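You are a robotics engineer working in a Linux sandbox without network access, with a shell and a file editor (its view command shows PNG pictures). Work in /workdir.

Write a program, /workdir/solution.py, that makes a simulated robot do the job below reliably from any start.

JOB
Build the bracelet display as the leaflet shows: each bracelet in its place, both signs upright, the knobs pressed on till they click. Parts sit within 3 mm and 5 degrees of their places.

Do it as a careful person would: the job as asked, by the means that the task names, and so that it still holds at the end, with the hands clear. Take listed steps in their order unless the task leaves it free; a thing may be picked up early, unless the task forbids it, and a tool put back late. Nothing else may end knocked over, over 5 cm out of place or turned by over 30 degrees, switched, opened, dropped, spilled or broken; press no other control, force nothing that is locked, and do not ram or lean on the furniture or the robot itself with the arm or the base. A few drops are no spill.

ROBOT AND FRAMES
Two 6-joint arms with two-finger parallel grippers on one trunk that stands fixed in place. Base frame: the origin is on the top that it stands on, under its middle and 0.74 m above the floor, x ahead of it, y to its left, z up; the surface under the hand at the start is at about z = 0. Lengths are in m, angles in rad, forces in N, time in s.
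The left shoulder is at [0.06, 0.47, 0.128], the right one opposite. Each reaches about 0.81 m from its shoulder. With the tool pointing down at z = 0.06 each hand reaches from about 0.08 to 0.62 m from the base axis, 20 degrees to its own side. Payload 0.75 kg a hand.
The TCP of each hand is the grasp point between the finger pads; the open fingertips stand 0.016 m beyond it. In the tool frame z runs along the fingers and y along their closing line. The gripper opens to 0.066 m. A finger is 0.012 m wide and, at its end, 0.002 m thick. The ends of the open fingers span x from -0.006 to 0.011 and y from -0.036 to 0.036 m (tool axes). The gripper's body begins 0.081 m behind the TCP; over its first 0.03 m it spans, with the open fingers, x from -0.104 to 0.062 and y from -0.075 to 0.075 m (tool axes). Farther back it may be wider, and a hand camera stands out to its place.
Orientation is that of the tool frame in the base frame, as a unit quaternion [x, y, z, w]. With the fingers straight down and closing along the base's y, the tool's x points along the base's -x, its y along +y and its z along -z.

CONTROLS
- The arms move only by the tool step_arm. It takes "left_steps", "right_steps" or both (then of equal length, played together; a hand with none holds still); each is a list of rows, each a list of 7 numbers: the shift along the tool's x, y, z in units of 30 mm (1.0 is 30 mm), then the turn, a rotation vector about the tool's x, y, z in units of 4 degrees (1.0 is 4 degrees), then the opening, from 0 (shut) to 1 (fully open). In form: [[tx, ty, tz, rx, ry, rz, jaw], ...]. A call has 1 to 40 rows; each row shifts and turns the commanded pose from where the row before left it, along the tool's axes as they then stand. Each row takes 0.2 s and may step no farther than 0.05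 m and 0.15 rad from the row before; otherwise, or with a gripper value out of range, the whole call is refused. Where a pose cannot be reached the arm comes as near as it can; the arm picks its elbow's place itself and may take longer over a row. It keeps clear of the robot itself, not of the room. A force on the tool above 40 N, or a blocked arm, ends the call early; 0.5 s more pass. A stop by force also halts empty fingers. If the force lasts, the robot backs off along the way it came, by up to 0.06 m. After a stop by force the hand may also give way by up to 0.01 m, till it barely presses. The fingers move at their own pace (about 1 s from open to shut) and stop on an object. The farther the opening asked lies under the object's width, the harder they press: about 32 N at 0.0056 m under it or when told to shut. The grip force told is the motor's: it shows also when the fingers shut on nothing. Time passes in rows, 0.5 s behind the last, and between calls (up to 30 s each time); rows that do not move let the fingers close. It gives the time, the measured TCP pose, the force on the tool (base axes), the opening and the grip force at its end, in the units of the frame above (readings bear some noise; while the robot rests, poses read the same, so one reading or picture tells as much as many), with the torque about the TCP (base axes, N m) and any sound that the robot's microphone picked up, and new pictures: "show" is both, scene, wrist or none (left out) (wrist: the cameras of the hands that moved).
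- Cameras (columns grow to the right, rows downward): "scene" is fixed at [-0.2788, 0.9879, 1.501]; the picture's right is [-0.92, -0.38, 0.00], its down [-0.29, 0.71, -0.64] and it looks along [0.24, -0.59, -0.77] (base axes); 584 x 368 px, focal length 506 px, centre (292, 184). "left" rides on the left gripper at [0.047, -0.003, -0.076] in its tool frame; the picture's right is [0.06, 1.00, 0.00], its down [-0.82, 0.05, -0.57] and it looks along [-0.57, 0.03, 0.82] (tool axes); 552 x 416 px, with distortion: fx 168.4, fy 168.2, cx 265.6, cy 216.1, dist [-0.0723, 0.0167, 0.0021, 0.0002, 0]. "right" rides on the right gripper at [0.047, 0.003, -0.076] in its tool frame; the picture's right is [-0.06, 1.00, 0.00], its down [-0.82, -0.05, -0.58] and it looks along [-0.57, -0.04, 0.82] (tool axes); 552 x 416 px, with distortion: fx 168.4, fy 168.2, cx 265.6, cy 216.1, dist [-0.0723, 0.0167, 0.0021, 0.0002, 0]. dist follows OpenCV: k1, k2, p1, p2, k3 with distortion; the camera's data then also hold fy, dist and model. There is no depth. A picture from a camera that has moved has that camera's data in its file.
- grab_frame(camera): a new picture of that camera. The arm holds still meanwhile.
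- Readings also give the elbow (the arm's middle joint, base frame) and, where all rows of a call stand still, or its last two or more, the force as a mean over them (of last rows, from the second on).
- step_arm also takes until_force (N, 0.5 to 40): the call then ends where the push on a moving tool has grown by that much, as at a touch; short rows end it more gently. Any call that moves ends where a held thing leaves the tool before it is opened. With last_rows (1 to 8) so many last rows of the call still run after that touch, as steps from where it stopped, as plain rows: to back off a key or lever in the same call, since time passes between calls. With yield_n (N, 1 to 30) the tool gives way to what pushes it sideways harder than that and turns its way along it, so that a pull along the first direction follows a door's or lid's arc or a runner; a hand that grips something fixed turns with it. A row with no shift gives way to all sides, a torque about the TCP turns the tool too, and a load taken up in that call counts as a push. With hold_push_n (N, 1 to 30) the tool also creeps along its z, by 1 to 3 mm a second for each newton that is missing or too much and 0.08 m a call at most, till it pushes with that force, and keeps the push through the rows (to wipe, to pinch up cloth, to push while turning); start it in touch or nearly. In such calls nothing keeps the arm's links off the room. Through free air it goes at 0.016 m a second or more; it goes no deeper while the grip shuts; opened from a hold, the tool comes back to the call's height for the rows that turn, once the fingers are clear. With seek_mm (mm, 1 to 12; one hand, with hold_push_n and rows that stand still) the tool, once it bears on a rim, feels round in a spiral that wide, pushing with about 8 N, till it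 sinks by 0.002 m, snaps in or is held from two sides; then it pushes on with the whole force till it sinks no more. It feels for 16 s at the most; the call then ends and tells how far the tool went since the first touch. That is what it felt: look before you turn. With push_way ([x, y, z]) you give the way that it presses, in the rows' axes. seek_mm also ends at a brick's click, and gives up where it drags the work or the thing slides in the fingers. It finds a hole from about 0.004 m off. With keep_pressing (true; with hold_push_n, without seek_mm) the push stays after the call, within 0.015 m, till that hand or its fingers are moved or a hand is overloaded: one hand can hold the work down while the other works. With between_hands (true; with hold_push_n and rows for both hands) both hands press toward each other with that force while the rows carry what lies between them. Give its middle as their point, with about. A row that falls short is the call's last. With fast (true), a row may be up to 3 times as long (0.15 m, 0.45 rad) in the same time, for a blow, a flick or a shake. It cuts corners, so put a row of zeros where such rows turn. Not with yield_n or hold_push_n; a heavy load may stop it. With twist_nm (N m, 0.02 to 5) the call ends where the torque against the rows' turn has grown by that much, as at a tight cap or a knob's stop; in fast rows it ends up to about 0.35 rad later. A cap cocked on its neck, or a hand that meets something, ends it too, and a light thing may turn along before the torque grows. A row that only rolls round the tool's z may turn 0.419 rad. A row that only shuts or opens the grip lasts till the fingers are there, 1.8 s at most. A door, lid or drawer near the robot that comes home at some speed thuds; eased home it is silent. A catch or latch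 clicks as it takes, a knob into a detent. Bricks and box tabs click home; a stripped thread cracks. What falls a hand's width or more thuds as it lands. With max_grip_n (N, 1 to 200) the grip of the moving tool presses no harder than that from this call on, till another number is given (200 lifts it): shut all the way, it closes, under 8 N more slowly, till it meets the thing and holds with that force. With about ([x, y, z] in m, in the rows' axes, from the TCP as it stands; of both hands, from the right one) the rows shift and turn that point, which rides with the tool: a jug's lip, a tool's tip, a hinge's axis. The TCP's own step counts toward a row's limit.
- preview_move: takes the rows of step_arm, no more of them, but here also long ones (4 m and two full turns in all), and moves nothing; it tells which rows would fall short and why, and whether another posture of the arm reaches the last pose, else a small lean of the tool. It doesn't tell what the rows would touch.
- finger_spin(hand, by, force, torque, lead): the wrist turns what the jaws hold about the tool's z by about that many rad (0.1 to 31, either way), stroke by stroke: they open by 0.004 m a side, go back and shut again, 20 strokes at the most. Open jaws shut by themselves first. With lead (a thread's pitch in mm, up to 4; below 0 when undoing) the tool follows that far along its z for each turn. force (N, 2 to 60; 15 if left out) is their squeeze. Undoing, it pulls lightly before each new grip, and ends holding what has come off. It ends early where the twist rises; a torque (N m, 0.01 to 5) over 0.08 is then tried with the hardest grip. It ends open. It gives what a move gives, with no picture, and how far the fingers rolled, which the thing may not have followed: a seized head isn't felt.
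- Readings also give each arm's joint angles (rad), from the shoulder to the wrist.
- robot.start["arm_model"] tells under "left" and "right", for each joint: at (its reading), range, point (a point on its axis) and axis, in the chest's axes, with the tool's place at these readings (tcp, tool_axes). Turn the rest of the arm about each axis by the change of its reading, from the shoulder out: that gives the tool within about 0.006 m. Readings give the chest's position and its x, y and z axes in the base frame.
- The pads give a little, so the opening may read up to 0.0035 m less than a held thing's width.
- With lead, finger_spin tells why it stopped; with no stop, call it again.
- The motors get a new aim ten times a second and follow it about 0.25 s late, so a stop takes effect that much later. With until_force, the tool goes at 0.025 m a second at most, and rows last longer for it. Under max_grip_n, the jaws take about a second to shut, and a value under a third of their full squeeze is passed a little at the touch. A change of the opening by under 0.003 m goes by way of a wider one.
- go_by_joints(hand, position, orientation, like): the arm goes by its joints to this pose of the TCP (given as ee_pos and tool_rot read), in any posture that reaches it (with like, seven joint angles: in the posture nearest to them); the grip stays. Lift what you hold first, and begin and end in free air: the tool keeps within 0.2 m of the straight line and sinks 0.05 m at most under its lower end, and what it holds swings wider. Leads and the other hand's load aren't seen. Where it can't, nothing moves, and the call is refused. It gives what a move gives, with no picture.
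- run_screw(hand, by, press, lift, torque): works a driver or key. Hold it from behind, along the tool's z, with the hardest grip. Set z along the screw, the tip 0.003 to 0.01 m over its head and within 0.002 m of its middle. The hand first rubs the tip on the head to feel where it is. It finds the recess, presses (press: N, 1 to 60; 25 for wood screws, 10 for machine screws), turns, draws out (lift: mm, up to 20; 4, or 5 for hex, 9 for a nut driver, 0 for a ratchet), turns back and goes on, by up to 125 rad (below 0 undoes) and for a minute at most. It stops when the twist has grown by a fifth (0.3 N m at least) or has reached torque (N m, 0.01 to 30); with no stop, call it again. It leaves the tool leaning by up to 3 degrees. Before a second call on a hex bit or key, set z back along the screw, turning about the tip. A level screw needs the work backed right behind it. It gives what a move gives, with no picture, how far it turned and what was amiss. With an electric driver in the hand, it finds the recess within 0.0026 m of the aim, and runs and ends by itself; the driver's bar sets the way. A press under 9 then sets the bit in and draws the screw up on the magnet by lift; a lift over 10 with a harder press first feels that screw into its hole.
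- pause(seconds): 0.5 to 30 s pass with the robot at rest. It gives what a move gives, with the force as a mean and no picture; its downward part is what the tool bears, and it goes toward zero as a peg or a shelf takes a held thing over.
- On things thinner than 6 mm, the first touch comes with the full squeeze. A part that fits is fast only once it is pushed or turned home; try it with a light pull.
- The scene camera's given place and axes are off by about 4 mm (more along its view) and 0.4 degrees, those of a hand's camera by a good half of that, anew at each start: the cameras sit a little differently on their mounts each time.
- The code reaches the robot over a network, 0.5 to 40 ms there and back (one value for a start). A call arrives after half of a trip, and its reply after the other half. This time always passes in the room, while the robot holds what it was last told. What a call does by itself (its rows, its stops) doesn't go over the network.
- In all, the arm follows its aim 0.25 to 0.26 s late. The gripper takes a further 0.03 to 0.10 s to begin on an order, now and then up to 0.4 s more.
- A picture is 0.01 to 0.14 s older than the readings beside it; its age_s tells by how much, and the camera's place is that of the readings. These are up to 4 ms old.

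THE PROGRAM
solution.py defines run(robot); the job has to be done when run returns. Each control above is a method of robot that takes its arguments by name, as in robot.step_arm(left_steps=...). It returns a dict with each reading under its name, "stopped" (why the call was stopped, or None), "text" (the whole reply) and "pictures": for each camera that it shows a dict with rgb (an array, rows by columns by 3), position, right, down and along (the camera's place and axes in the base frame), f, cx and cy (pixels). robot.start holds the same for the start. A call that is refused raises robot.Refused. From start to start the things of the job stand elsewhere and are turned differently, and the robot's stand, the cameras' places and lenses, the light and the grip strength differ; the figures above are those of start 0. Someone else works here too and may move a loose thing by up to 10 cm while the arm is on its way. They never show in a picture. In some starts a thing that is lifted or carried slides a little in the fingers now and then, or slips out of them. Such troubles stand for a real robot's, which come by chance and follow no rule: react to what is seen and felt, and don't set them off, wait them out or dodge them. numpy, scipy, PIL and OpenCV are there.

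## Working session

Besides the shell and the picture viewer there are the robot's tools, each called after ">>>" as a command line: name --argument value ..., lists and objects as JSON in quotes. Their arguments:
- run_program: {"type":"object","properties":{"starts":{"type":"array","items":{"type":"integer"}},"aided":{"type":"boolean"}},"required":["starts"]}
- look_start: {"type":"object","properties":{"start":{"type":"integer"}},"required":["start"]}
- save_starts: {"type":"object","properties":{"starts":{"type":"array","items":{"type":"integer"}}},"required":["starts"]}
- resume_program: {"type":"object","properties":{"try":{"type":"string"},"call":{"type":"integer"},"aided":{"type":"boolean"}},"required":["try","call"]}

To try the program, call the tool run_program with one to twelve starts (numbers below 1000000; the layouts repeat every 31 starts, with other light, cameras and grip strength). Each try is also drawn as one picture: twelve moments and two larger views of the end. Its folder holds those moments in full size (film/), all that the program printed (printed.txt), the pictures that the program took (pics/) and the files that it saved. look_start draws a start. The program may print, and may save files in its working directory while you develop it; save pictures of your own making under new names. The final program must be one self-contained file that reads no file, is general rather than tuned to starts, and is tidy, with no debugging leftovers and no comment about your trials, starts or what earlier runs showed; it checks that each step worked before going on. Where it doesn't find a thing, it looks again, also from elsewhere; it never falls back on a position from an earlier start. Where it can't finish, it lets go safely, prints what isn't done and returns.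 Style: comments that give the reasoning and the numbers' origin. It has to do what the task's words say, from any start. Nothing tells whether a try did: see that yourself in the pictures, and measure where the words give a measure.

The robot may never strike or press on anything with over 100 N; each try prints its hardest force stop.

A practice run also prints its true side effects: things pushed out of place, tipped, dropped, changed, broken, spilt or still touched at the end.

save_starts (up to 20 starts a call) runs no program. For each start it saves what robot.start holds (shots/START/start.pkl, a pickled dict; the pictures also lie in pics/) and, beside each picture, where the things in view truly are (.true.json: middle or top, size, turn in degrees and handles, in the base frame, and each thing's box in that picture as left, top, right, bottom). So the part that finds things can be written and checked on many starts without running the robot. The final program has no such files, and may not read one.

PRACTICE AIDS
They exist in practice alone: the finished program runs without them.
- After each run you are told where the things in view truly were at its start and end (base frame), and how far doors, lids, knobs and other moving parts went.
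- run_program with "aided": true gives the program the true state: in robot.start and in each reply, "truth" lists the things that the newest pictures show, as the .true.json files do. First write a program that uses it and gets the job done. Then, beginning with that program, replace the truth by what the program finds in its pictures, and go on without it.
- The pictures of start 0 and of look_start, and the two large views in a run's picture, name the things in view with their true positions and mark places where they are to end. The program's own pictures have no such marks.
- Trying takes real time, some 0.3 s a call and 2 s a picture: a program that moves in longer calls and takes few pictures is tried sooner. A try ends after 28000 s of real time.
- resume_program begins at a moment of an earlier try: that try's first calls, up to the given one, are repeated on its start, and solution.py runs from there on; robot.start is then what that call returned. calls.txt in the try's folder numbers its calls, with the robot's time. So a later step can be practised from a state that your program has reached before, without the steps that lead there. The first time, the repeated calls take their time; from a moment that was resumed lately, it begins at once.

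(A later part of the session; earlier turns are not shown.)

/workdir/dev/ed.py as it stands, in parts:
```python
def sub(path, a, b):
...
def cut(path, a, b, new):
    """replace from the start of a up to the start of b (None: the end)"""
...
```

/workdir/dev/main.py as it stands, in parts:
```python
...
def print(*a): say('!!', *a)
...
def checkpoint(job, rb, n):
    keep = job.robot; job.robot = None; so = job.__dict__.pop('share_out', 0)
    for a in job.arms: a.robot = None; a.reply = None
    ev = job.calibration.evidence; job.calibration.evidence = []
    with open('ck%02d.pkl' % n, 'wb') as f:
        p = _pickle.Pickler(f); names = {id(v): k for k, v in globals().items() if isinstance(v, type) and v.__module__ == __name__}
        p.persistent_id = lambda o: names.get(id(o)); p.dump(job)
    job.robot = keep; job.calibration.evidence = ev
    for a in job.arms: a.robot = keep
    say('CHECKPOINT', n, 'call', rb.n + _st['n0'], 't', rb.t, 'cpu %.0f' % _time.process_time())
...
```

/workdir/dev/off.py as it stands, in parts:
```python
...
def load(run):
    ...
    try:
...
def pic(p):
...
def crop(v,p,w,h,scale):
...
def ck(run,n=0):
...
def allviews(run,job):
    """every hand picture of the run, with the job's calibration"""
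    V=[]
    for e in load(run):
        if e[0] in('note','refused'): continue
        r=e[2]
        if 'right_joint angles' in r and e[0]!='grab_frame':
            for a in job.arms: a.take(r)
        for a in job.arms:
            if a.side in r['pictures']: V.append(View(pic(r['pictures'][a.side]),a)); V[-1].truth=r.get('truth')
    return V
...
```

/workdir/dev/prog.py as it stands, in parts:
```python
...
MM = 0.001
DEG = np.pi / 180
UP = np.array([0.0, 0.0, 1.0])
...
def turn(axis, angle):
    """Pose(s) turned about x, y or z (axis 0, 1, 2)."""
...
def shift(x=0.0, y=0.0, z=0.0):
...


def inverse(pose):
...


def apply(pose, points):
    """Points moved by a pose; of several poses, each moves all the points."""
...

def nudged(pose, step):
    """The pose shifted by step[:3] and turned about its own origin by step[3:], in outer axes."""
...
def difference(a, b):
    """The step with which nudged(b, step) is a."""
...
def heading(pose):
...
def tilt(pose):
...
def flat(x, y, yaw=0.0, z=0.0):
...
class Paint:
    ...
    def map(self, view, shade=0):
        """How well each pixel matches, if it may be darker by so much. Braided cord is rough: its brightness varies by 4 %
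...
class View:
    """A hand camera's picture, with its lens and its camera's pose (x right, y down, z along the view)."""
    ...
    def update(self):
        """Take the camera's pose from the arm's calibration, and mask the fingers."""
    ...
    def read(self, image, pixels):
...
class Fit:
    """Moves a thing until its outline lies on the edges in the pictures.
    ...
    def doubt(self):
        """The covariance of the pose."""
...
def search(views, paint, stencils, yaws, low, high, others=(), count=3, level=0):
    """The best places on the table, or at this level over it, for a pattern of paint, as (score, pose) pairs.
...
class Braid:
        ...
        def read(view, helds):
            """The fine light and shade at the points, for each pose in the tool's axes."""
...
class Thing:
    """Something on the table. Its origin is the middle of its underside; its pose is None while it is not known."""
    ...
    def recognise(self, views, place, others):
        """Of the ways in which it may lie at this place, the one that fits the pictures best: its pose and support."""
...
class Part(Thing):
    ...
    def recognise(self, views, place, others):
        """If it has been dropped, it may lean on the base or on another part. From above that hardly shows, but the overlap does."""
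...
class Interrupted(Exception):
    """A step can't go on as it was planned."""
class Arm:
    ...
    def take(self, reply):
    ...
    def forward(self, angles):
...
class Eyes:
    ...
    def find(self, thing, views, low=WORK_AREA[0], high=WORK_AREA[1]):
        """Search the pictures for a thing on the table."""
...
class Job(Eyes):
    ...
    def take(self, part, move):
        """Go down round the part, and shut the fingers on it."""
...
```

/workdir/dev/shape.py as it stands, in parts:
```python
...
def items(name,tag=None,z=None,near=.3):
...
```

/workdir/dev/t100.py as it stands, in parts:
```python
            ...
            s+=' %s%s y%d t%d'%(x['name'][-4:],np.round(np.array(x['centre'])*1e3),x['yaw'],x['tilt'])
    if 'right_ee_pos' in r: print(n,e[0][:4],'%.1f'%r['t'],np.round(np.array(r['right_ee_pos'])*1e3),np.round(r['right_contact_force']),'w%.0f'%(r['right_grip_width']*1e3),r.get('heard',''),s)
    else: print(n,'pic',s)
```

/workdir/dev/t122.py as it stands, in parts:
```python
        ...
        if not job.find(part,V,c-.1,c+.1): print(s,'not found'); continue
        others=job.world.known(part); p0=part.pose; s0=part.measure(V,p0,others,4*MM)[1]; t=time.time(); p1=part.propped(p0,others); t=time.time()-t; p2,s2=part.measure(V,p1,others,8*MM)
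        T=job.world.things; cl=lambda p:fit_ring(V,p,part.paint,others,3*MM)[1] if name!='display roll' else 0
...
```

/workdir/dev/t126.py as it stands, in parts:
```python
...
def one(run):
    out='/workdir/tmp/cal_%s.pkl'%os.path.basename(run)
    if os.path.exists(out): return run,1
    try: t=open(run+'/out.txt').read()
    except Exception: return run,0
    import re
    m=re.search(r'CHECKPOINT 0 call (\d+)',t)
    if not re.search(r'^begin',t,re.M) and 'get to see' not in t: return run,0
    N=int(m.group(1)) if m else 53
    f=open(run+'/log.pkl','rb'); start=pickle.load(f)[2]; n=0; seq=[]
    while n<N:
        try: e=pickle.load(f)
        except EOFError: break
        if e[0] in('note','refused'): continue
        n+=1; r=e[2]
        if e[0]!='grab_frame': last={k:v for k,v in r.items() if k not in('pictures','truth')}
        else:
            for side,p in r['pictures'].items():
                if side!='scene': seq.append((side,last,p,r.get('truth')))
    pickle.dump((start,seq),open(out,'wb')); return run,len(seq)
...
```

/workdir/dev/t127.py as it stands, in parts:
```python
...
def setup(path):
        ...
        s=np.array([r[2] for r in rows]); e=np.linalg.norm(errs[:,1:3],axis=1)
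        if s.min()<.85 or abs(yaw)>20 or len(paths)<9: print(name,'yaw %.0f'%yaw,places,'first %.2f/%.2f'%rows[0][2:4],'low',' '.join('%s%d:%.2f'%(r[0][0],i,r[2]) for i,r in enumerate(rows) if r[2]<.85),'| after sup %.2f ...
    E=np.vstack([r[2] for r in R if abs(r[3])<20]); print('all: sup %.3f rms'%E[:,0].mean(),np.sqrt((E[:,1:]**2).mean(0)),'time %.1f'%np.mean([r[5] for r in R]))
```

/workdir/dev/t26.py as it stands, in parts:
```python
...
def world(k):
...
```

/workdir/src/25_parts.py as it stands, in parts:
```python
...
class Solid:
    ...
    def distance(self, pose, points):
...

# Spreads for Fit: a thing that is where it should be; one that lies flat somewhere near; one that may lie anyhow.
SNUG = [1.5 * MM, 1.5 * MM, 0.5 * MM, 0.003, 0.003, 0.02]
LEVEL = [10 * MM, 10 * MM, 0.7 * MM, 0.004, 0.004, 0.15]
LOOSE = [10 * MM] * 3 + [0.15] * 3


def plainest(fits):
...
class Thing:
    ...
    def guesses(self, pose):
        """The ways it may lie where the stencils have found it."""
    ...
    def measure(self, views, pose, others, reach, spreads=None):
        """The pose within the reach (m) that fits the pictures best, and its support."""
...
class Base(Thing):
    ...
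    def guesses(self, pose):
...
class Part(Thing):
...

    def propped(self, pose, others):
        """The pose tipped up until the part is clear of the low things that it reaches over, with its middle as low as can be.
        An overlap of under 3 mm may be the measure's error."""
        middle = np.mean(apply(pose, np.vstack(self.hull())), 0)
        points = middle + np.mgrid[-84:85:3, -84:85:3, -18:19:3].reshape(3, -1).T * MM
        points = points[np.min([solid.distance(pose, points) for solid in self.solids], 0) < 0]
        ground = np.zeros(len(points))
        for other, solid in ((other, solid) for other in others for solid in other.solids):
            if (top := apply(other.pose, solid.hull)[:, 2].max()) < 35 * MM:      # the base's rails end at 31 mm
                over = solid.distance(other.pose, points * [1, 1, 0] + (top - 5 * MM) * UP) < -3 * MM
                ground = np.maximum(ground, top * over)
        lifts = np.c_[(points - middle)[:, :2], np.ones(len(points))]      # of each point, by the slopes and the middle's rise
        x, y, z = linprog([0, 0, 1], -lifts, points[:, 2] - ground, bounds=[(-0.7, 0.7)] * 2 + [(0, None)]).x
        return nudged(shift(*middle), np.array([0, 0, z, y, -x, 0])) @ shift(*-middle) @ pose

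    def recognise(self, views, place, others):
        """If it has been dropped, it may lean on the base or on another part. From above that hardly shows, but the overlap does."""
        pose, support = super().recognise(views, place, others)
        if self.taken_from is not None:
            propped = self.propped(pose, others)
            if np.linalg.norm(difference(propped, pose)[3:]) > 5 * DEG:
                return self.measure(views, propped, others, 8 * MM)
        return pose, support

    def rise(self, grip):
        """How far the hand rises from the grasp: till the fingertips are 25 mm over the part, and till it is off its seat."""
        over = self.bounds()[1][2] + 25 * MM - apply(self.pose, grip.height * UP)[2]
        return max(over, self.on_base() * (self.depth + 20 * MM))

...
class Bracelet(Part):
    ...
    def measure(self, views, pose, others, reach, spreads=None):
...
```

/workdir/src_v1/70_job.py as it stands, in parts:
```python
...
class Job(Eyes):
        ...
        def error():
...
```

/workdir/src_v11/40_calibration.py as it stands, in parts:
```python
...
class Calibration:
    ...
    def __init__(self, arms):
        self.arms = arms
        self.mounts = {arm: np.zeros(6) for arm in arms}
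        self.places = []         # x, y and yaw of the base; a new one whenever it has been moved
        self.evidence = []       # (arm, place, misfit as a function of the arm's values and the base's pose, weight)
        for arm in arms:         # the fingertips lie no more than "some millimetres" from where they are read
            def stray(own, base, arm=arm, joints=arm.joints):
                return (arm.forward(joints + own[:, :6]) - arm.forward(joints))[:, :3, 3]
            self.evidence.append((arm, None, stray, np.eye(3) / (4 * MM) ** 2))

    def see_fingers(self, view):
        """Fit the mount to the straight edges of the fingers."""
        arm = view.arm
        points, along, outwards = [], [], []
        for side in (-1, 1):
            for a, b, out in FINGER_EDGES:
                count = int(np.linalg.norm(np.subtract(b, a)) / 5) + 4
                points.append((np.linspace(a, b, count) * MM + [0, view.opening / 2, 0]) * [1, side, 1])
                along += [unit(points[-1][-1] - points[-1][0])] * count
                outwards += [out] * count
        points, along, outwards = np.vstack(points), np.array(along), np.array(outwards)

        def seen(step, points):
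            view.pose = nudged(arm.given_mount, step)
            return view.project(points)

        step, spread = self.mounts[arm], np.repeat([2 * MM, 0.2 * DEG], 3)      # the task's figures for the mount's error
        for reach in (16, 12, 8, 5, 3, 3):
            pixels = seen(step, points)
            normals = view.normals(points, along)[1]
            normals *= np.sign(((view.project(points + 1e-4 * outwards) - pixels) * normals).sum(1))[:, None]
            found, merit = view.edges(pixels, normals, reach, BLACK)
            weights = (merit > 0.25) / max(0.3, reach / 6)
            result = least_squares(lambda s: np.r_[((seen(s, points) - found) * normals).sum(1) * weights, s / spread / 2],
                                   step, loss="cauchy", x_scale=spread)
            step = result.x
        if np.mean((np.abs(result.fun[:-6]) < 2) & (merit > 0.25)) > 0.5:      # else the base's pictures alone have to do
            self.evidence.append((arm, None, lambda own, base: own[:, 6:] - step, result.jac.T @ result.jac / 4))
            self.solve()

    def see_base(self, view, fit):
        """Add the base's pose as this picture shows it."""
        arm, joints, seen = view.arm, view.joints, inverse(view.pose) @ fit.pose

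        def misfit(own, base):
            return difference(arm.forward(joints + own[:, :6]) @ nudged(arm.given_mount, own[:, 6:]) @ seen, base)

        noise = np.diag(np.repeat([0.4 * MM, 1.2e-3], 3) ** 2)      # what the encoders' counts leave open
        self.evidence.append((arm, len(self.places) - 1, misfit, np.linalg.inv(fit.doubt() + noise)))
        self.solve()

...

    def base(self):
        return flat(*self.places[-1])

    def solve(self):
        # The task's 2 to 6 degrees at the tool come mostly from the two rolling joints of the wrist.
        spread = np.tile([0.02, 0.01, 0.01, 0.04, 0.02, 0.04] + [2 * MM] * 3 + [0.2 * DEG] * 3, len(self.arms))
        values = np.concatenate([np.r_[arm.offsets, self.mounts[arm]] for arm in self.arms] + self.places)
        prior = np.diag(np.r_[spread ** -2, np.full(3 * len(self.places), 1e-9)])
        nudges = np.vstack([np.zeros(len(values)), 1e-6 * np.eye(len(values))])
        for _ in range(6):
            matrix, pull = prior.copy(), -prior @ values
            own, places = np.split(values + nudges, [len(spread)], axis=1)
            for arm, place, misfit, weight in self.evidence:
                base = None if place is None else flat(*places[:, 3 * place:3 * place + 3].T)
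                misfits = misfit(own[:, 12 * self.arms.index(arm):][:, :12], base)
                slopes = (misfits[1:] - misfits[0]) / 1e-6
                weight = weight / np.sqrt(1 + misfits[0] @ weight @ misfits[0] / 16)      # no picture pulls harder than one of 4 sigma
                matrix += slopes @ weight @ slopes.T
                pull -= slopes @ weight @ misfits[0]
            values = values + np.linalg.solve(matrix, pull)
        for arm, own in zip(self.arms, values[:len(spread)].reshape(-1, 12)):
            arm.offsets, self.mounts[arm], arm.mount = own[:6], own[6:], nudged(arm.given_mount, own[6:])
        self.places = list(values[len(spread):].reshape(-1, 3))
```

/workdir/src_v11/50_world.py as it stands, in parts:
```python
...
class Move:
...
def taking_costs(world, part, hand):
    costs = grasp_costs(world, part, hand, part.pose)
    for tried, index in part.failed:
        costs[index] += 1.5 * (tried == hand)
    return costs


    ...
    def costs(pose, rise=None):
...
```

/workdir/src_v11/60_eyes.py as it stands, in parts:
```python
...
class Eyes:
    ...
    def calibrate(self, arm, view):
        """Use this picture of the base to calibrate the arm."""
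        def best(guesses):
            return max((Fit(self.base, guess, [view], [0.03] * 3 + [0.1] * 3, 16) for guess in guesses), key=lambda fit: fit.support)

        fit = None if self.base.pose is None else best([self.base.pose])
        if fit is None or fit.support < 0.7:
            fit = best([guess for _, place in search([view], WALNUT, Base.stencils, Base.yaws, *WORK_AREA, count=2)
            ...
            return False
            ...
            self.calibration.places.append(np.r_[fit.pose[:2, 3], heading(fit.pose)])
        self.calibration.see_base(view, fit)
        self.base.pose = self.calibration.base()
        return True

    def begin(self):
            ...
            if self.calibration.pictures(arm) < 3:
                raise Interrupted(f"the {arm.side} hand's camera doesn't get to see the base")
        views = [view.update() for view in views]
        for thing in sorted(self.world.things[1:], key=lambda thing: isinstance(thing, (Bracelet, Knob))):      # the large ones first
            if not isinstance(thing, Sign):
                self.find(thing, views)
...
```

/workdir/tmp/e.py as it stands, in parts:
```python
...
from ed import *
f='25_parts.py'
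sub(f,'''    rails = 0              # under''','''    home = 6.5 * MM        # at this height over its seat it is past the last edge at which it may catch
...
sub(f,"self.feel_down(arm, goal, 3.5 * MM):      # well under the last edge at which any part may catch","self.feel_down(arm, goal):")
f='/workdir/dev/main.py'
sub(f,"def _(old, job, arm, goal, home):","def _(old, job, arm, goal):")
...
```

View /workdir/tmp/a.png

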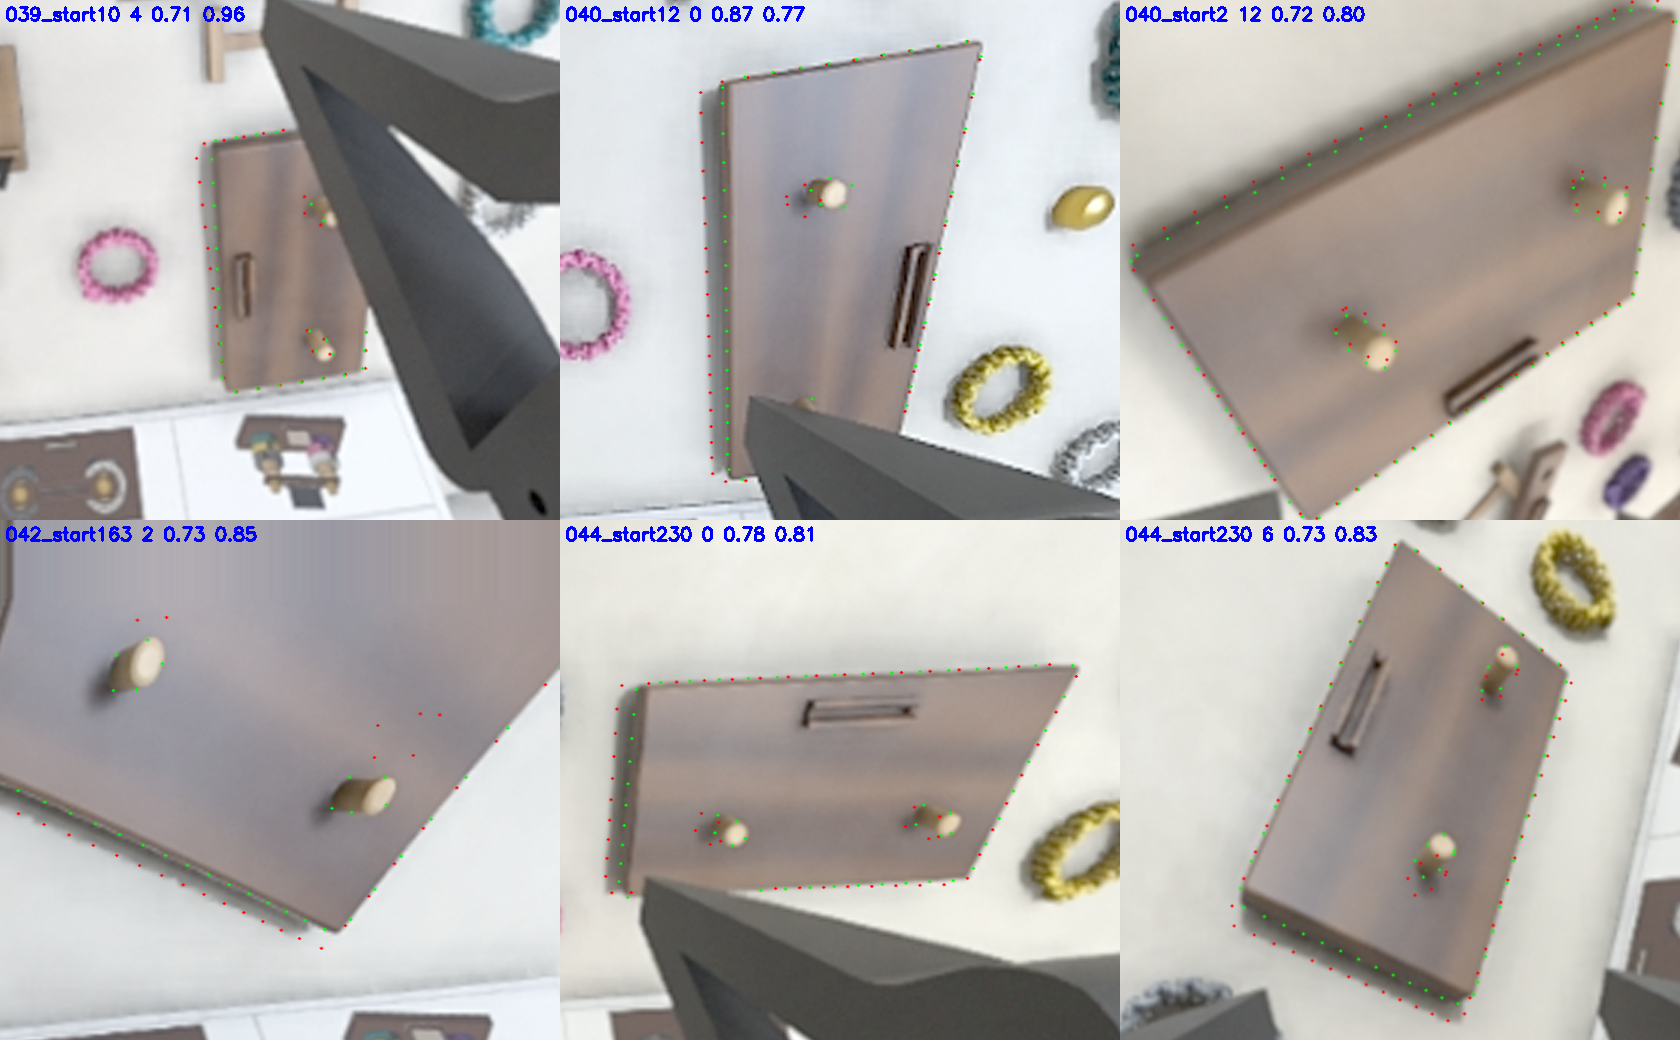

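```bash
cd /workdir/dev && cat > e_tmp.py <<'EOF'
from ed import *
f='40_calibration.py'
sub(f,'''        self.evidence = []       # (arm, place, misfit as a function of the arm's values and the base's pose, weight)
''','''        self.evidence = {}       # by its source: (arm, place, misfit as a function of the arm's values and the base's pose, weight)
''')
sub(f,"self.evidence.append((arm, None, stray, np.eye(3) / (4 * MM) ** 2))","self.evidence[arm] = arm, None, stray, np.eye(3) / (4 * MM) ** 2")
sub(f,"self.evidence.append((arm, None, lambda own, base: own[:, 6:] - step, result.jac.T @ result.jac / 4))","self.evidence[view] = arm, None, lambda own, base: own[:, 6:] - step, result.jac.T @ result.jac / 4")
cut(f,'    def see_base(self, view, fit):','    def base(self):','''    def see_base(self, view, fit, place):
        """Add the base's pose as this picture shows it, the same way round as in the others."""
        turned = np.cos(heading(fit.pose) - self.places[place][2]) < 0
        arm, joints, seen = view.arm, view.joints, inverse(view.pose) @ fit.pose @ turn(2, np.pi * turned)

        def misfit(own, base):
            return difference(arm.forward(joints + own[:, :6]) @ nudged(arm.given_mount, own[:, 6:]) @ seen, base)

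        noise = np.diag(np.repeat([0.4 * MM, 1.2e-3], 3) ** 2)      # what the encoders' counts leave open
        self.evidence[view] = arm, place, misfit, np.linalg.inv(fit.doubt() + noise)

    def review(self, base):
        """Fit every picture again, now that the base is known to a few pixels. From farther off, its outline may have caught on
        the edge of its shadow; then the pegs were missed, and only they tell which way round it stands."""
        for place in range(len(self.places)):
            views = [view.update() for view, evidence in self.evidence.items() if evidence[1] == place]
            fits = max(([Fit(base, guess, [view], FREE, 5) for view in views] for guess in base.guesses(flat(*self.places[place]))),
                       key=lambda fits: sum(fit.support for fit in fits))
            self.places[place][2] = heading(fits[0].pose)
            for view, fit in zip(views, fits):
                self.see_base(view, fit, place)
        self.solve()

    def pictures(self, arm):
        """How many pictures of the base the arm has given."""
        return sum(seer is arm and place is not None for seer, place, _, _ in self.evidence.values())

''')
sub(f,"for arm, place, misfit, weight in self.evidence:","for arm, place, misfit, weight in self.evidence.values():")
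sub('25_parts.py','''# Spreads for Fit: a thing that is where it should be; one that lies flat somewhere near; one that may lie anyhow.
''','''# Spreads for Fit: a thing that is where it should be; one that lies flat somewhere near; one that may lie anyhow;
# one that is seen by an arm which isn't calibrated yet.
''')
sub('25_parts.py','''LOOSE = [10 * MM] * 3 + [0.15] * 3
''','''LOOSE = [10 * MM] * 3 + [0.15] * 3
FREE = [30 * MM] * 3 + [0.1] * 3
''')
f='60_eyes.py'
sub(f,"[view], [0.03] * 3 + [0.1] * 3, 16)","[view], FREE, 16)")
sub(f,'''        self.calibration.see_base(view, fit)
''','''        self.calibration.see_base(view, fit, len(self.calibration.places) - 1)
        self.calibration.solve()
''')
EOF
python3 e_tmp.py && cd .. && python3 build.py && cd dev && sed -i 's/    if hasattr(job,.orient.): job.orient()/    for _ in range(int(os.environ.get("N",1))): job.calibration.review(job.base); job.base.pose=job.calibration.base()/' t127.py && sed -i 's/if s.min()<.85 or abs(yaw)>20 or len(paths)<9:/if e.max()>2 or abs(yaw)>20 or len(paths)<9 or places>1:/' t127.py && for n in 1 2; do N=$n timeout 250 python3 t127.py new$n | sed 's/low.*| //' ; done
```

```text
030_start35 yaw 0 1 first 0.76/0.76 after sup 0.93 err 0.9/3.0 1.0s
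031_start35 yaw 0 1 first 0.78/0.76 after sup 0.94 err 0.8/2.4 1.1s
033_start35 yaw 0 1 first 0.76/0.75 after sup 0.93 err 0.9/2.7 1.0s
037_start5 yaw -3 2 first 0.76/0.73 after sup 0.94 err 1.1/2.8 1.3s
037_start8 yaw -22 1 first 0.94/0.77 after sup 0.98 err 1.0/2.5 1.1s
038_start27 yaw 174 1 first 0.95/0.83 after sup 0.96 err 0.5/1.2 1.1s
038_start6 yaw -36 1 first 0.97/0.81 after sup 0.96 err 0.5/1.0 1.0s
039_start10 yaw 92 2 first 0.98/0.86 after sup 0.94 err 1.0/2.9 3.2s
039_start12 yaw -85 1 first 0.87/0.85 after sup 0.95 err 0.7/1.8 1.9s
039_start151 yaw 175 1 first 0.97/0.84 after sup 0.96 err 1.1/3.1 1.0s
039_start27 yaw 174 1 first 0.94/0.82 after sup 0.96 err 0.6/1.5 1.0s
039_start28 yaw -2 1 first 0.98/0.86 after sup 0.90 err 1.1/3.1 1.6s
039_start37 yaw -35 1 first 0.97/0.81 after sup 0.95 err 0.5/0.8 1.0s
039_start7 yaw -18 1 first 0.95/0.75 after sup 0.96 err 1.1/3.0 2.8s
039_start8 yaw -22 1 first 0.94/0.77 after sup 0.98 err 0.8/1.7 1.1s
040_start10 yaw 92 1 first 0.98/0.87 after sup 0.95 err 0.8/2.2 2.5s
040_start12 yaw -85 1 first 0.87/0.85 after sup 0.94 err 0.8/2.0 1.6s
040_start151 yaw 174 1 first 0.96/0.84 after sup 0.96 err 1.0/3.0 1.1s
040_start27 yaw 174 1 first 0.94/0.82 after sup 0.96 err 0.6/1.3 1.1s
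040_start28 yaw -2 1 first 0.97/0.86 after sup 0.90 err 1.2/3.8 1.4s
040_start7 yaw -18 1 first 0.98/0.72 after sup 0.96 err 1.1/2.9 3.2s
042_start163 yaw -22 1 first 0.88/0.76 after sup 0.95 err 1.1/3.3 2.1s
042_start202 yaw 0 1 first 0.78/0.76 after sup 0.95 err 0.8/2.5 1.4s
044_start244 yaw 174 1 first 0.99/0.84 after sup 0.97 err 0.5/1.4 1.1s
044_start246 yaw 1 2 first 0.80/0.77 after sup 0.96 err 1.0/2.8 1.1s
045_start230 yaw 0 1 first 0.77/0.77 after sup 0.79 err 1.1/2.9 2.1s
all: sup 0.958 rms [0.48 0.47 0.43] time 1.2
030_start35 yaw 0 1 first 0.76/0.76 after sup 0.93 err 0.9/3.0 1.3s
031_start35 yaw 0 1 first 0.78/0.76 after sup 0.94 err 0.8/2.4 1.3s
033_start35 yaw 0 1 first 0.76/0.75 after sup 0.93 err 0.9/2.7 1.3s
037_start5 yaw -3 2 first 0.76/0.73 after sup 0.94 err 0.5/0.8 1.6s
037_start8 yaw -22 1 first 0.94/0.77 after sup 0.98 err 1.0/2.5 1.3s
038_start27 yaw 174 1 first 0.95/0.83 after sup 0.96 err 0.5/1.1 1.3s
038_start6 yaw -36 1 first 0.97/0.81 after sup 0.96 err 0.5/1.0 1.3s
039_start10 yaw 92 2 first 0.98/0.86 after sup 0.94 err 1.0/2.7 3.4s
039_start12 yaw -85 1 first 0.87/0.85 after sup 0.95 err 0.7/1.8 2.1s
039_start151 yaw 174 1 first 0.97/0.84 after sup 0.96 err 0.7/1.4 1.3s
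039_start27 yaw 174 1 first 0.94/0.82 after sup 0.96 err 0.6/1.5 1.3s
039_start28 yaw -2 1 first 0.98/0.86 after sup 0.90 err 1.1/3.1 1.8s
039_start37 yaw -35 1 first 0.97/0.81 after sup 0.95 err 0.5/0.8 1.2s
039_start7 yaw -18 1 first 0.95/0.75 after sup 0.96 err 1.1/3.0 3.0s
039_start8 yaw -22 1 first 0.94/0.77 after sup 0.98 err 0.8/1.7 1.3s
040_start10 yaw 92 1 first 0.98/0.87 after sup 0.95 err 0.8/2.2 2.7s
040_start12 yaw -85 1 first 0.87/0.85 after sup 0.94 err 0.8/2.0 1.8s
040_start151 yaw 174 1 first 0.96/0.84 after sup 0.96 err 0.6/1.4 1.3s
040_start27 yaw 174 1 first 0.94/0.82 after sup 0.97 err 0.6/1.3 1.3s
040_start28 yaw -2 1 first 0.97/0.86 after sup 0.91 err 1.2/3.8 1.5s
040_start7 yaw -18 1 first 0.98/0.72 after sup 0.96 err 1.1/2.9 3.4s
042_start163 yaw -22 1 first 0.88/0.76 after sup 0.95 err 1.1/3.4 2.4s
042_start202 yaw 0 1 first 0.78/0.76 after sup 0.95 err 0.8/2.5 1.7s
044_start244 yaw 174 1 first 0.99/0.84 after sup 0.97 err 0.6/1.5 1.3s
044_start246 yaw 1 2 first 0.80/0.77 after sup 0.96 err 1.0/2.8 1.3s
045_start230 yaw 0 1 first 0.77/0.77 after sup 0.79 err 1.0/2.8 2.2s
all: sup 0.958 rms [0.48 0.46 0.43] time 1.5
```

```bash
cd /workdir/dev && cat > e_tmp.py <<'EOF'
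from ed import *
sub('60_eyes.py','''                raise Interrupted(f"the {arm.side} hand's camera doesn't get to see the base")
''','''                raise Interrupted(f"the {arm.side} hand's camera doesn't get to see the base")
            self.calibration.review(self.base)
            self.base.pose = self.calibration.base()
''')
sub('/workdir/dev/main.py',"job.calibration.evidence = []","job.calibration.evidence = {}")
EOF
python3 e_tmp.py && cd .. && python3 build.py && cd dev && cat > t131.py <<'EOF'
from t127 import *
def one(a):
    path,wrong=a; job,start,seq=setup(path); count={}; C=job.calibration; margins=[]; V=[]
    def review():
        views=[v.update() for v,e in C.evidence.items() if e[1]==len(C.places)-1]
        s=np.array([[Fit(job.base,g,[v],FREE,5).support for v in views] for g in job.base.guesses(C.base())]); d=(s[0]-s[1]); margins.append((abs(d.mean()),(d*np.sign(d.mean())).min()))
        C.review(job.base); job.base.pose=C.base()
    for side,last,p,truth in seq:
        arm,=[a for a in job.arms if a.side==side]; arm.take(last); k=count[side]=count.get(side,0)+1
        if side=='left' and k==1: review()
        if k<=3 and C.pictures(arm): continue
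        view=View(pic(p),arm); first=job.base.pose is None; V.append(view)
        if first and wrong:
            g=job.base.guesses; S=prog.search; right=wrong[0]
            job.base.guesses=lambda pose:[q for q in g(pose) if np.cos(heading(q)-right*DEG)<0]; job.calibrate(arm,view); del job.base.guesses
        else: job.calibrate(arm,view)
    review(); errs=[]
    for v in V:
        v.update(); f=Fit(job.base,job.base.pose,[v],[5*MM,5*MM,2*MM,.005,.005,.02],5); errs.append((f.support,*difference(f.pose,job.base.pose)[:3]*1e3))
    return os.path.basename(path)[4:-4],heading(job.base.pose)/DEG,margins,np.array(errs),[C.pictures(a) for a in job.arms]
if __name__=='__main__':
    paths=sorted(glob.glob('/workdir/tmp/cal_0*.pkl')); old={r[0]:r[3] for r in pickle.load(open('/workdir/tmp/calres_new2.pkl','rb'))}
    for wrong in (0,1):
        with Pool(2) as p: R=p.map(one,[(q,wrong and [old[os.path.basename(q)[4:-4]]]) for q in paths],1)
        print('wrong' if wrong else 'plain','turned:',[r[0] for r in R if np.cos((r[1]-old[r[0]])*DEG)<.99],'few:',[(r[0],r[4]) for r in R if min(r[4])<8])
        M=np.array([r[2] for r in R]); print(' mean margin min',M[:,:,0].min(0),'median',np.median(M[:,:,0],0),' worst single picture',M[:,:,1].min(0))
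        E=np.vstack([r[3] for r in R if r[0]!='045_start230']); print(' sup %.3f rms'%E[:,0].mean(),np.sqrt((E[:,1:]**2).mean(0)))
EOF
timeout 570 python3 t131.py
```

```text
plain turned: [] few: [('039_start12', [8, 7]), ('039_start28', [8, 7]), ('040_start12', [8, 7]), ('040_start28', [8, 7]), ('045_start230', [8, 3])]
 mean margin min [0.06 0.11] median [0.14 0.14]  worst single picture [-0.07 -0.05]
 sup 0.960 rms [0.47 0.5  0.45]
wrong turned: [] few: [('037_start5', [7, 8]), ('039_start12', [8, 7]), ('039_start28', [8, 7]), ('040_start10', [6, 8]), ('040_start12', [5, 7]), ('040_start28', [8, 7]), ('045_start230', [8, 3])]
 mean margin min [0.03 0.12] median [0.14 0.14]  worst single picture [-0.16 -0.06]
 sup 0.960 rms [0.47 0.5  0.44]
```

```bash
cd /workdir/dev; cat > e_tmp.py <<'EOF'
from ed import *
sub('50_world.py','''        costs[index] += 1.5 * (tried == hand)
''','''        if tried == hand:
            costs[index] += 1.5
''')
EOF
python3 e_tmp.py && cd .. && python3 build.py && cd dev && cat > t132.py <<'EOF'
from off import *
import re,prog
def after_drop(run,idx,count=3,skip=0):
    """the job at the checkpoint, and the hand pictures after the idx-th part's drop"""
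    lines=open(run+'/out.txt').read().split('\n'); job=ck(run,idx); n=0; out=[]; dropped=False; name=job.parts[idx].name
    c0=int(re.search(r'CHECKPOINT %d call (\d+)'%idx,'\n'.join(lines)).group(1)); shut=False
    for e in load(run)[1:]:
        if e[0] in('note','refused'): continue
        n+=1; r=e[2]
        if e[0]!='grab_frame': last=r
        if n<=c0: continue
        w=min(last['right_grip_width'],last['left_grip_width']); dropped|=w<.001
        for a in job.arms:
            if dropped and a.side in r['pictures']:
                a.take(last); out.append(View(pic(r['pictures'][a.side]),a)); t=r['truth']; out[-1].truth=t['things'] if isinstance(t,dict) else t
        if len(out)>=count+skip: break
    return job,job.parts[idx],out[skip:]
if __name__=='__main__':
  ims=[]
  for s,skip in ((234,2),(236,2),(240,0),(231,0)):
    job,part,V=after_drop('/workdir/runs/045_start%d'%s,1,3,skip); part.taken_from=part.pose; part.pose=None; T=job.world.things
    tr=[x for v in V for x in v.truth if x['name']==part.name]; tr=max(tr,key=lambda x:np.hypot(x['centre'][0]-job.parts[0].pose[0,3],x['centre'][1]-job.parts[0].pose[1,3])); c=np.array(tr['centre']); print(s,c,tr['tilt'])
    S=prog.search
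    def spy(*a,**k):
        r=S(*a,**k); print('  level',k.get('level'),len(a[3]),[(round(x,2),np.round((p[:2,3]-c[:2])*1e3)) for x,p in r]); return r
    prog.search=spy; old=part.recognise
    def rec(v,place,o):
        a=Thing.recognise(part,v,place,o); r=old(v,place,o); print('   rec',np.round((place[:3,3]-c*[1,1,0])*1e3),'plain %.2f t%.0f'%(a[1],tilt(a[0])/DEG),'propped %.2f t%.0f'%(r[1],tilt(r[0])/DEG)); return r
    part.recognise=rec
    print('  found',job.find(part,V,c[:2]-.15,c[:2]+.15)); prog.search=S
    ims.append(np.vstack([crop(v,c,150,130,2) for v in V]))
  cv2.imwrite('/workdir/tmp/a.png',np.hstack(ims))
EOF
python3 t132.py
```

```text
234 [ 0.4  -0.11  0.07] 0
  level 0 1 [(0.47, array([9., 0.])), (0.29, array([12., 21.])), (0.2, array([-9., -9.]))]
  level 0 12 [(0.49, array([15., 20.])), (0.42, array([15.,  0.])), (0.38, array([35.,  5.]))]
  level 0.022 1 [(0.63, array([ 3., -3.])), (0.34, array([-63.,  69.])), (0.33, array([-102., -150.]))]
  level 0.022 12 [(0.6, array([10.,  0.])), (0.51, array([15., 20.])), (0.46, array([30.,  0.]))]
   rec [9. 0. 0.] plain 0.57 t0 propped 0.20 t57
   rec [15. 20.  0.] plain 0.30 t0 propped 0.23 t57
   rec [ 3. -3. 22.] plain 0.88 t0 propped 0.22 t57
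  found False
236 [ 0.43 -0.12  0.07] 0
  level 0 1 [(0.52, array([12.,  9.])), (0.37, array([-120., -117.])), (0.29, array([-6.,  0.]))]
  level 0 12 [(0.9, array([-125., -145.])), (0.77, array([-130., -125.])), (0.72, array([-105., -145.]))]
  level 0.022 1 [(0.69, array([3., 3.])), (0.38, array([-111., -120.])), (0.37, array([18., 18.]))]
  level 0.022 12 [(0.81, array([-125., -135.])), (0.76, array([-130., -115.])), (0.66, array([15., 10.]))]
   rec [ 3.  3. 22.] plain 0.99 t0 propped 0.28 t57
  found False
240 [ 0.41 -0.11  0.05] 0
  level 0 1 [(0.67, array([3., 0.])), (0.29, array([12., 18.])), (0.28, array([-15.,  -9.]))]
  level 0 12 [(0.66, array([-5.,  5.])), (0.61, array([15., 10.])), (0.56, array([-10.,  25.]))]
  level 0.022 1 [(0.68, array([-3., -6.])), (0.35, array([-81.,  72.])), (0.34, array([-135.,  -48.]))]
  level 0.022 12 [(0.69, array([5., 5.])), (0.57, array([-15.,   0.])), (0.5, array([  0., -15.]))]
   rec [3. 0. 0.] plain 0.96 t0 propped 0.25 t57
   rec [-5.  5.  0.] plain 0.96 t0 propped 0.24 t57
   rec [15. 10.  0.] plain 0.97 t0 propped 0.25 t57
   rec [-10.  25.   0.] plain 0.24 t90 propped 0.18 t64
  found False
231 [ 0.42 -0.08  0.05] 0
  level 0 1 [(0.61, array([6., 6.])), (0.31, array([24., 15.])), (0.26, array([ -3., -12.]))]
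  level 0 12 [(0.59, array([20., 15.])), (0.59, array([ 0., 10.])), (0.45, array([20., 35.]))]
  level 0.022 1 [(0.58, array([-3., -3.])), (0.37, array([12., 12.])), (0.29, array([-138.,  -81.]))]
  level 0.022 12 [(0.67, array([10., 10.])), (0.54, array([-5., -5.])), (0.46, array([25., 25.]))]
   rec [6. 6. 0.] plain 0.90 t0 propped 0.28 t57
   rec [20. 15.  0.] plain 0.24 t0 propped 0.27 t57
   rec [ 0. 10.  0.] plain 0.90 t0 propped 0.27 t57
   rec [20. 35.  0.] plain 0.23 t0 propped 0.18 t57
  found False
```

View /workdir/tmp/a.png

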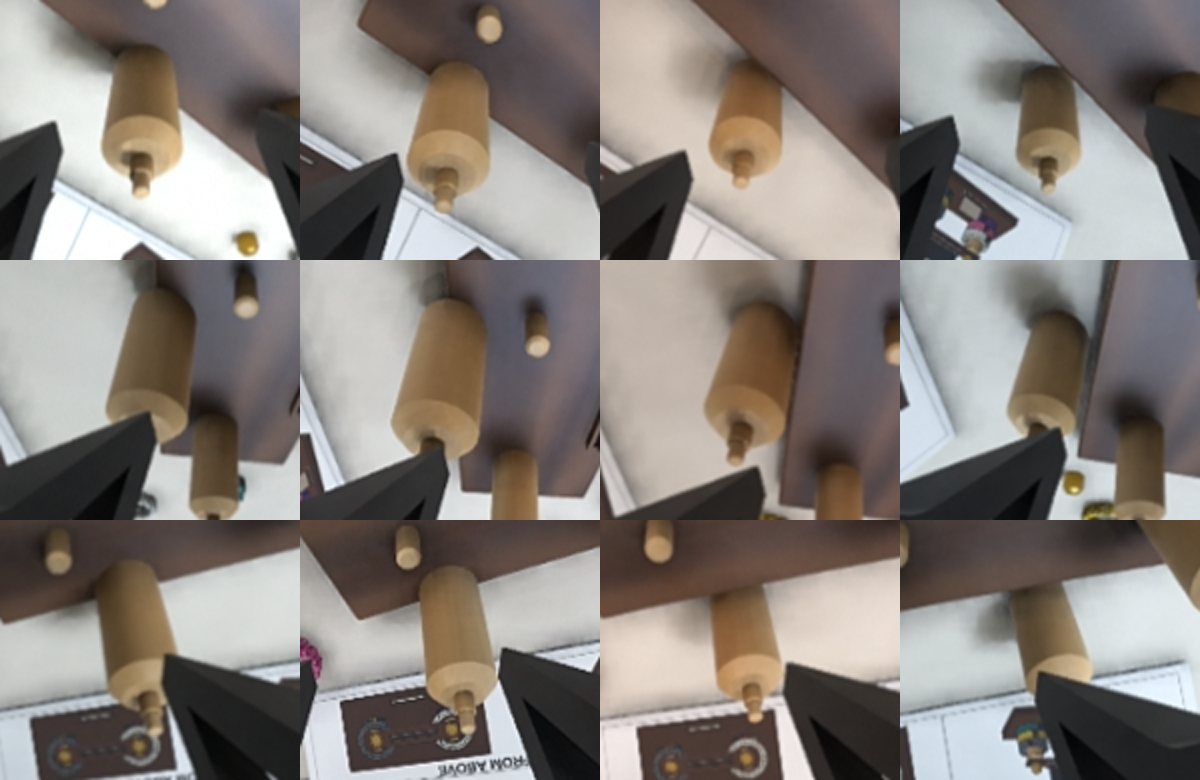

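```bash
cd /workdir/dev && cat > e_tmp.py <<'EOF'
from ed import *
cut('25_parts.py','    def propped(self, pose, others):','    def rise(self, grip):','''    def propped(self, pose, others):
        """The pose tipped up until the part is clear of the low things that it reaches over, with its middle as low as can be.
        None if it is clear as it is: an overlap of under 3 mm may be the measure's error."""
        points = np.mgrid[-84:85:3, -33:34:3, 0:97:3].reshape(3, -1).T * MM
        points = apply(pose, points[np.min([solid.distance(np.eye(4), points) for solid in self.solids], 0) < 0.1 * MM])
        ground, middle = np.zeros(len(points)), points.mean(0)
        for other, solid in ((other, solid) for other in others for solid in other.solids):
            if (top := apply(other.pose, solid.hull)[:, 2].max()) < 35 * MM:      # the base's rails end at 31 mm
                over = solid.distance(other.pose, points * [1, 1, 0] + (top - 5 * MM) * UP) < -3 * MM
                ground = np.maximum(ground, top * over)
        if not ((ground > 0) & (points[:, 2] < ground - 3 * MM)).any():
            return None
        lifts = np.c_[(points - middle)[:, :2], np.ones(len(points))]      # of each point, by the slopes and the middle's rise
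        x, y, z = linprog([0, 0, 1], -lifts, points[:, 2] - ground, bounds=[(-0.7, 0.7)] * 2 + [(None, None)]).x
        return nudged(shift(*middle), np.array([0, 0, z, y, -x, 0])) @ shift(*-middle) @ pose

    def recognise(self, views, place, others):
        """If it has been dropped, it may lean on the base or on another part. From above that hardly shows, but the overlap does."""
        pose, support = super().recognise(views, place, others)
        propped = None if self.taken_from is None else self.propped(pose, others)
        return (pose, support) if propped is None else self.measure(views, propped, others, 8 * MM)

''')
EOF
python3 e_tmp.py && cd .. && python3 build.py && cd dev && python3 t132.py | grep -v level; sed -i 's/p1=part.propped(p0,others);/p1=p0;/' t122.py; python3 t122.py | cut -d'|' -f1,3
```

```text
234 [ 0.4  -0.11  0.07] 0
   rec [9. 0. 0.] plain 0.57 t0 propped 0.88 t0
   rec [15. 20.  0.] plain 0.30 t0 propped 0.16 t40
   rec [ 3. -3. 22.] plain 0.88 t0 propped 0.88 t0
  found True
236 [ 0.43 -0.12  0.07] 0
   rec [ 3.  3. 22.] plain 0.99 t0 propped 0.99 t0
  found True
240 [ 0.41 -0.11  0.05] 0
   rec [3. 0. 0.] plain 0.96 t0 propped 0.96 t0
   rec [-5.  5.  0.] plain 0.96 t0 propped 0.96 t0
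   rec [15. 10.  0.] plain 0.97 t0 propped 0.97 t0
   rec [-10.  25.   0.] plain 0.24 t90 propped 0.21 t67
  found True
231 [ 0.42 -0.08  0.05] 0
   rec [6. 6. 0.] plain 0.90 t0 propped 0.90 t0
   rec [20. 15.  0.] plain 0.24 t0 propped 0.24 t0
   rec [ 0. 10.  0.] plain 0.90 t0 propped 0.90 t0
   rec [20. 35.  0.] plain 0.23 t0 propped 0.23 t0
  found True
230 true t 30 | propped t26 1.00/0.98 [-0.01  0.24  1.21] 0.00s
230 true t 29 | propped t26 1.00/0.98 [-0.68 -1.35  1.75] 0.00s
230 true t 27 | propped t25 1.00/0.98 [-0.32 -0.95  1.4 ] 0.00s
230 true t 27 | propped t25 1.00/0.98 [-0.28 -1.12  1.57] 0.00s
240 true t 28 | propped t27 1.00/0.97 [-0.16 -1.11  1.64] 0.00s
240 true t 27 | propped t26 1.00/0.98 [-0.06 -1.27  1.17] 0.00s
240 true t 26 | propped t25 1.00/0.97 [ 0.3  -1.72  1.5 ] 0.00s
240 true t 22 | propped t22 1.00/0.98 [-0.07 -1.41  0.27] 0.00s
242 true t 160 | propped t0 0.95/0.83 [-2.02  2.9   9.92] 0.00s
232 true t 0 | propped t0 1.00/0.99 [-0.45  0.6  -1.28] 0.00s
246 true t 180 | propped t0 1.00/0.99 [ 0.28  0.71 -0.36] 0.00s
236 not found
236 true t 113 | propped t109 0.93/0.00 [ 0.42 -1.72 -2.67] 0.00s
236 true t 113 | propped t109 0.95/0.00 [ 0.21 -1.71 -2.55] 0.00s
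236 true t 113 | propped t109 0.94/0.00 [ 0.33 -1.54 -2.74] 0.00s
248 true t 90 | propped t90 0.95/0.00 [-0.04 -0.24 -1.06] 0.00s
```

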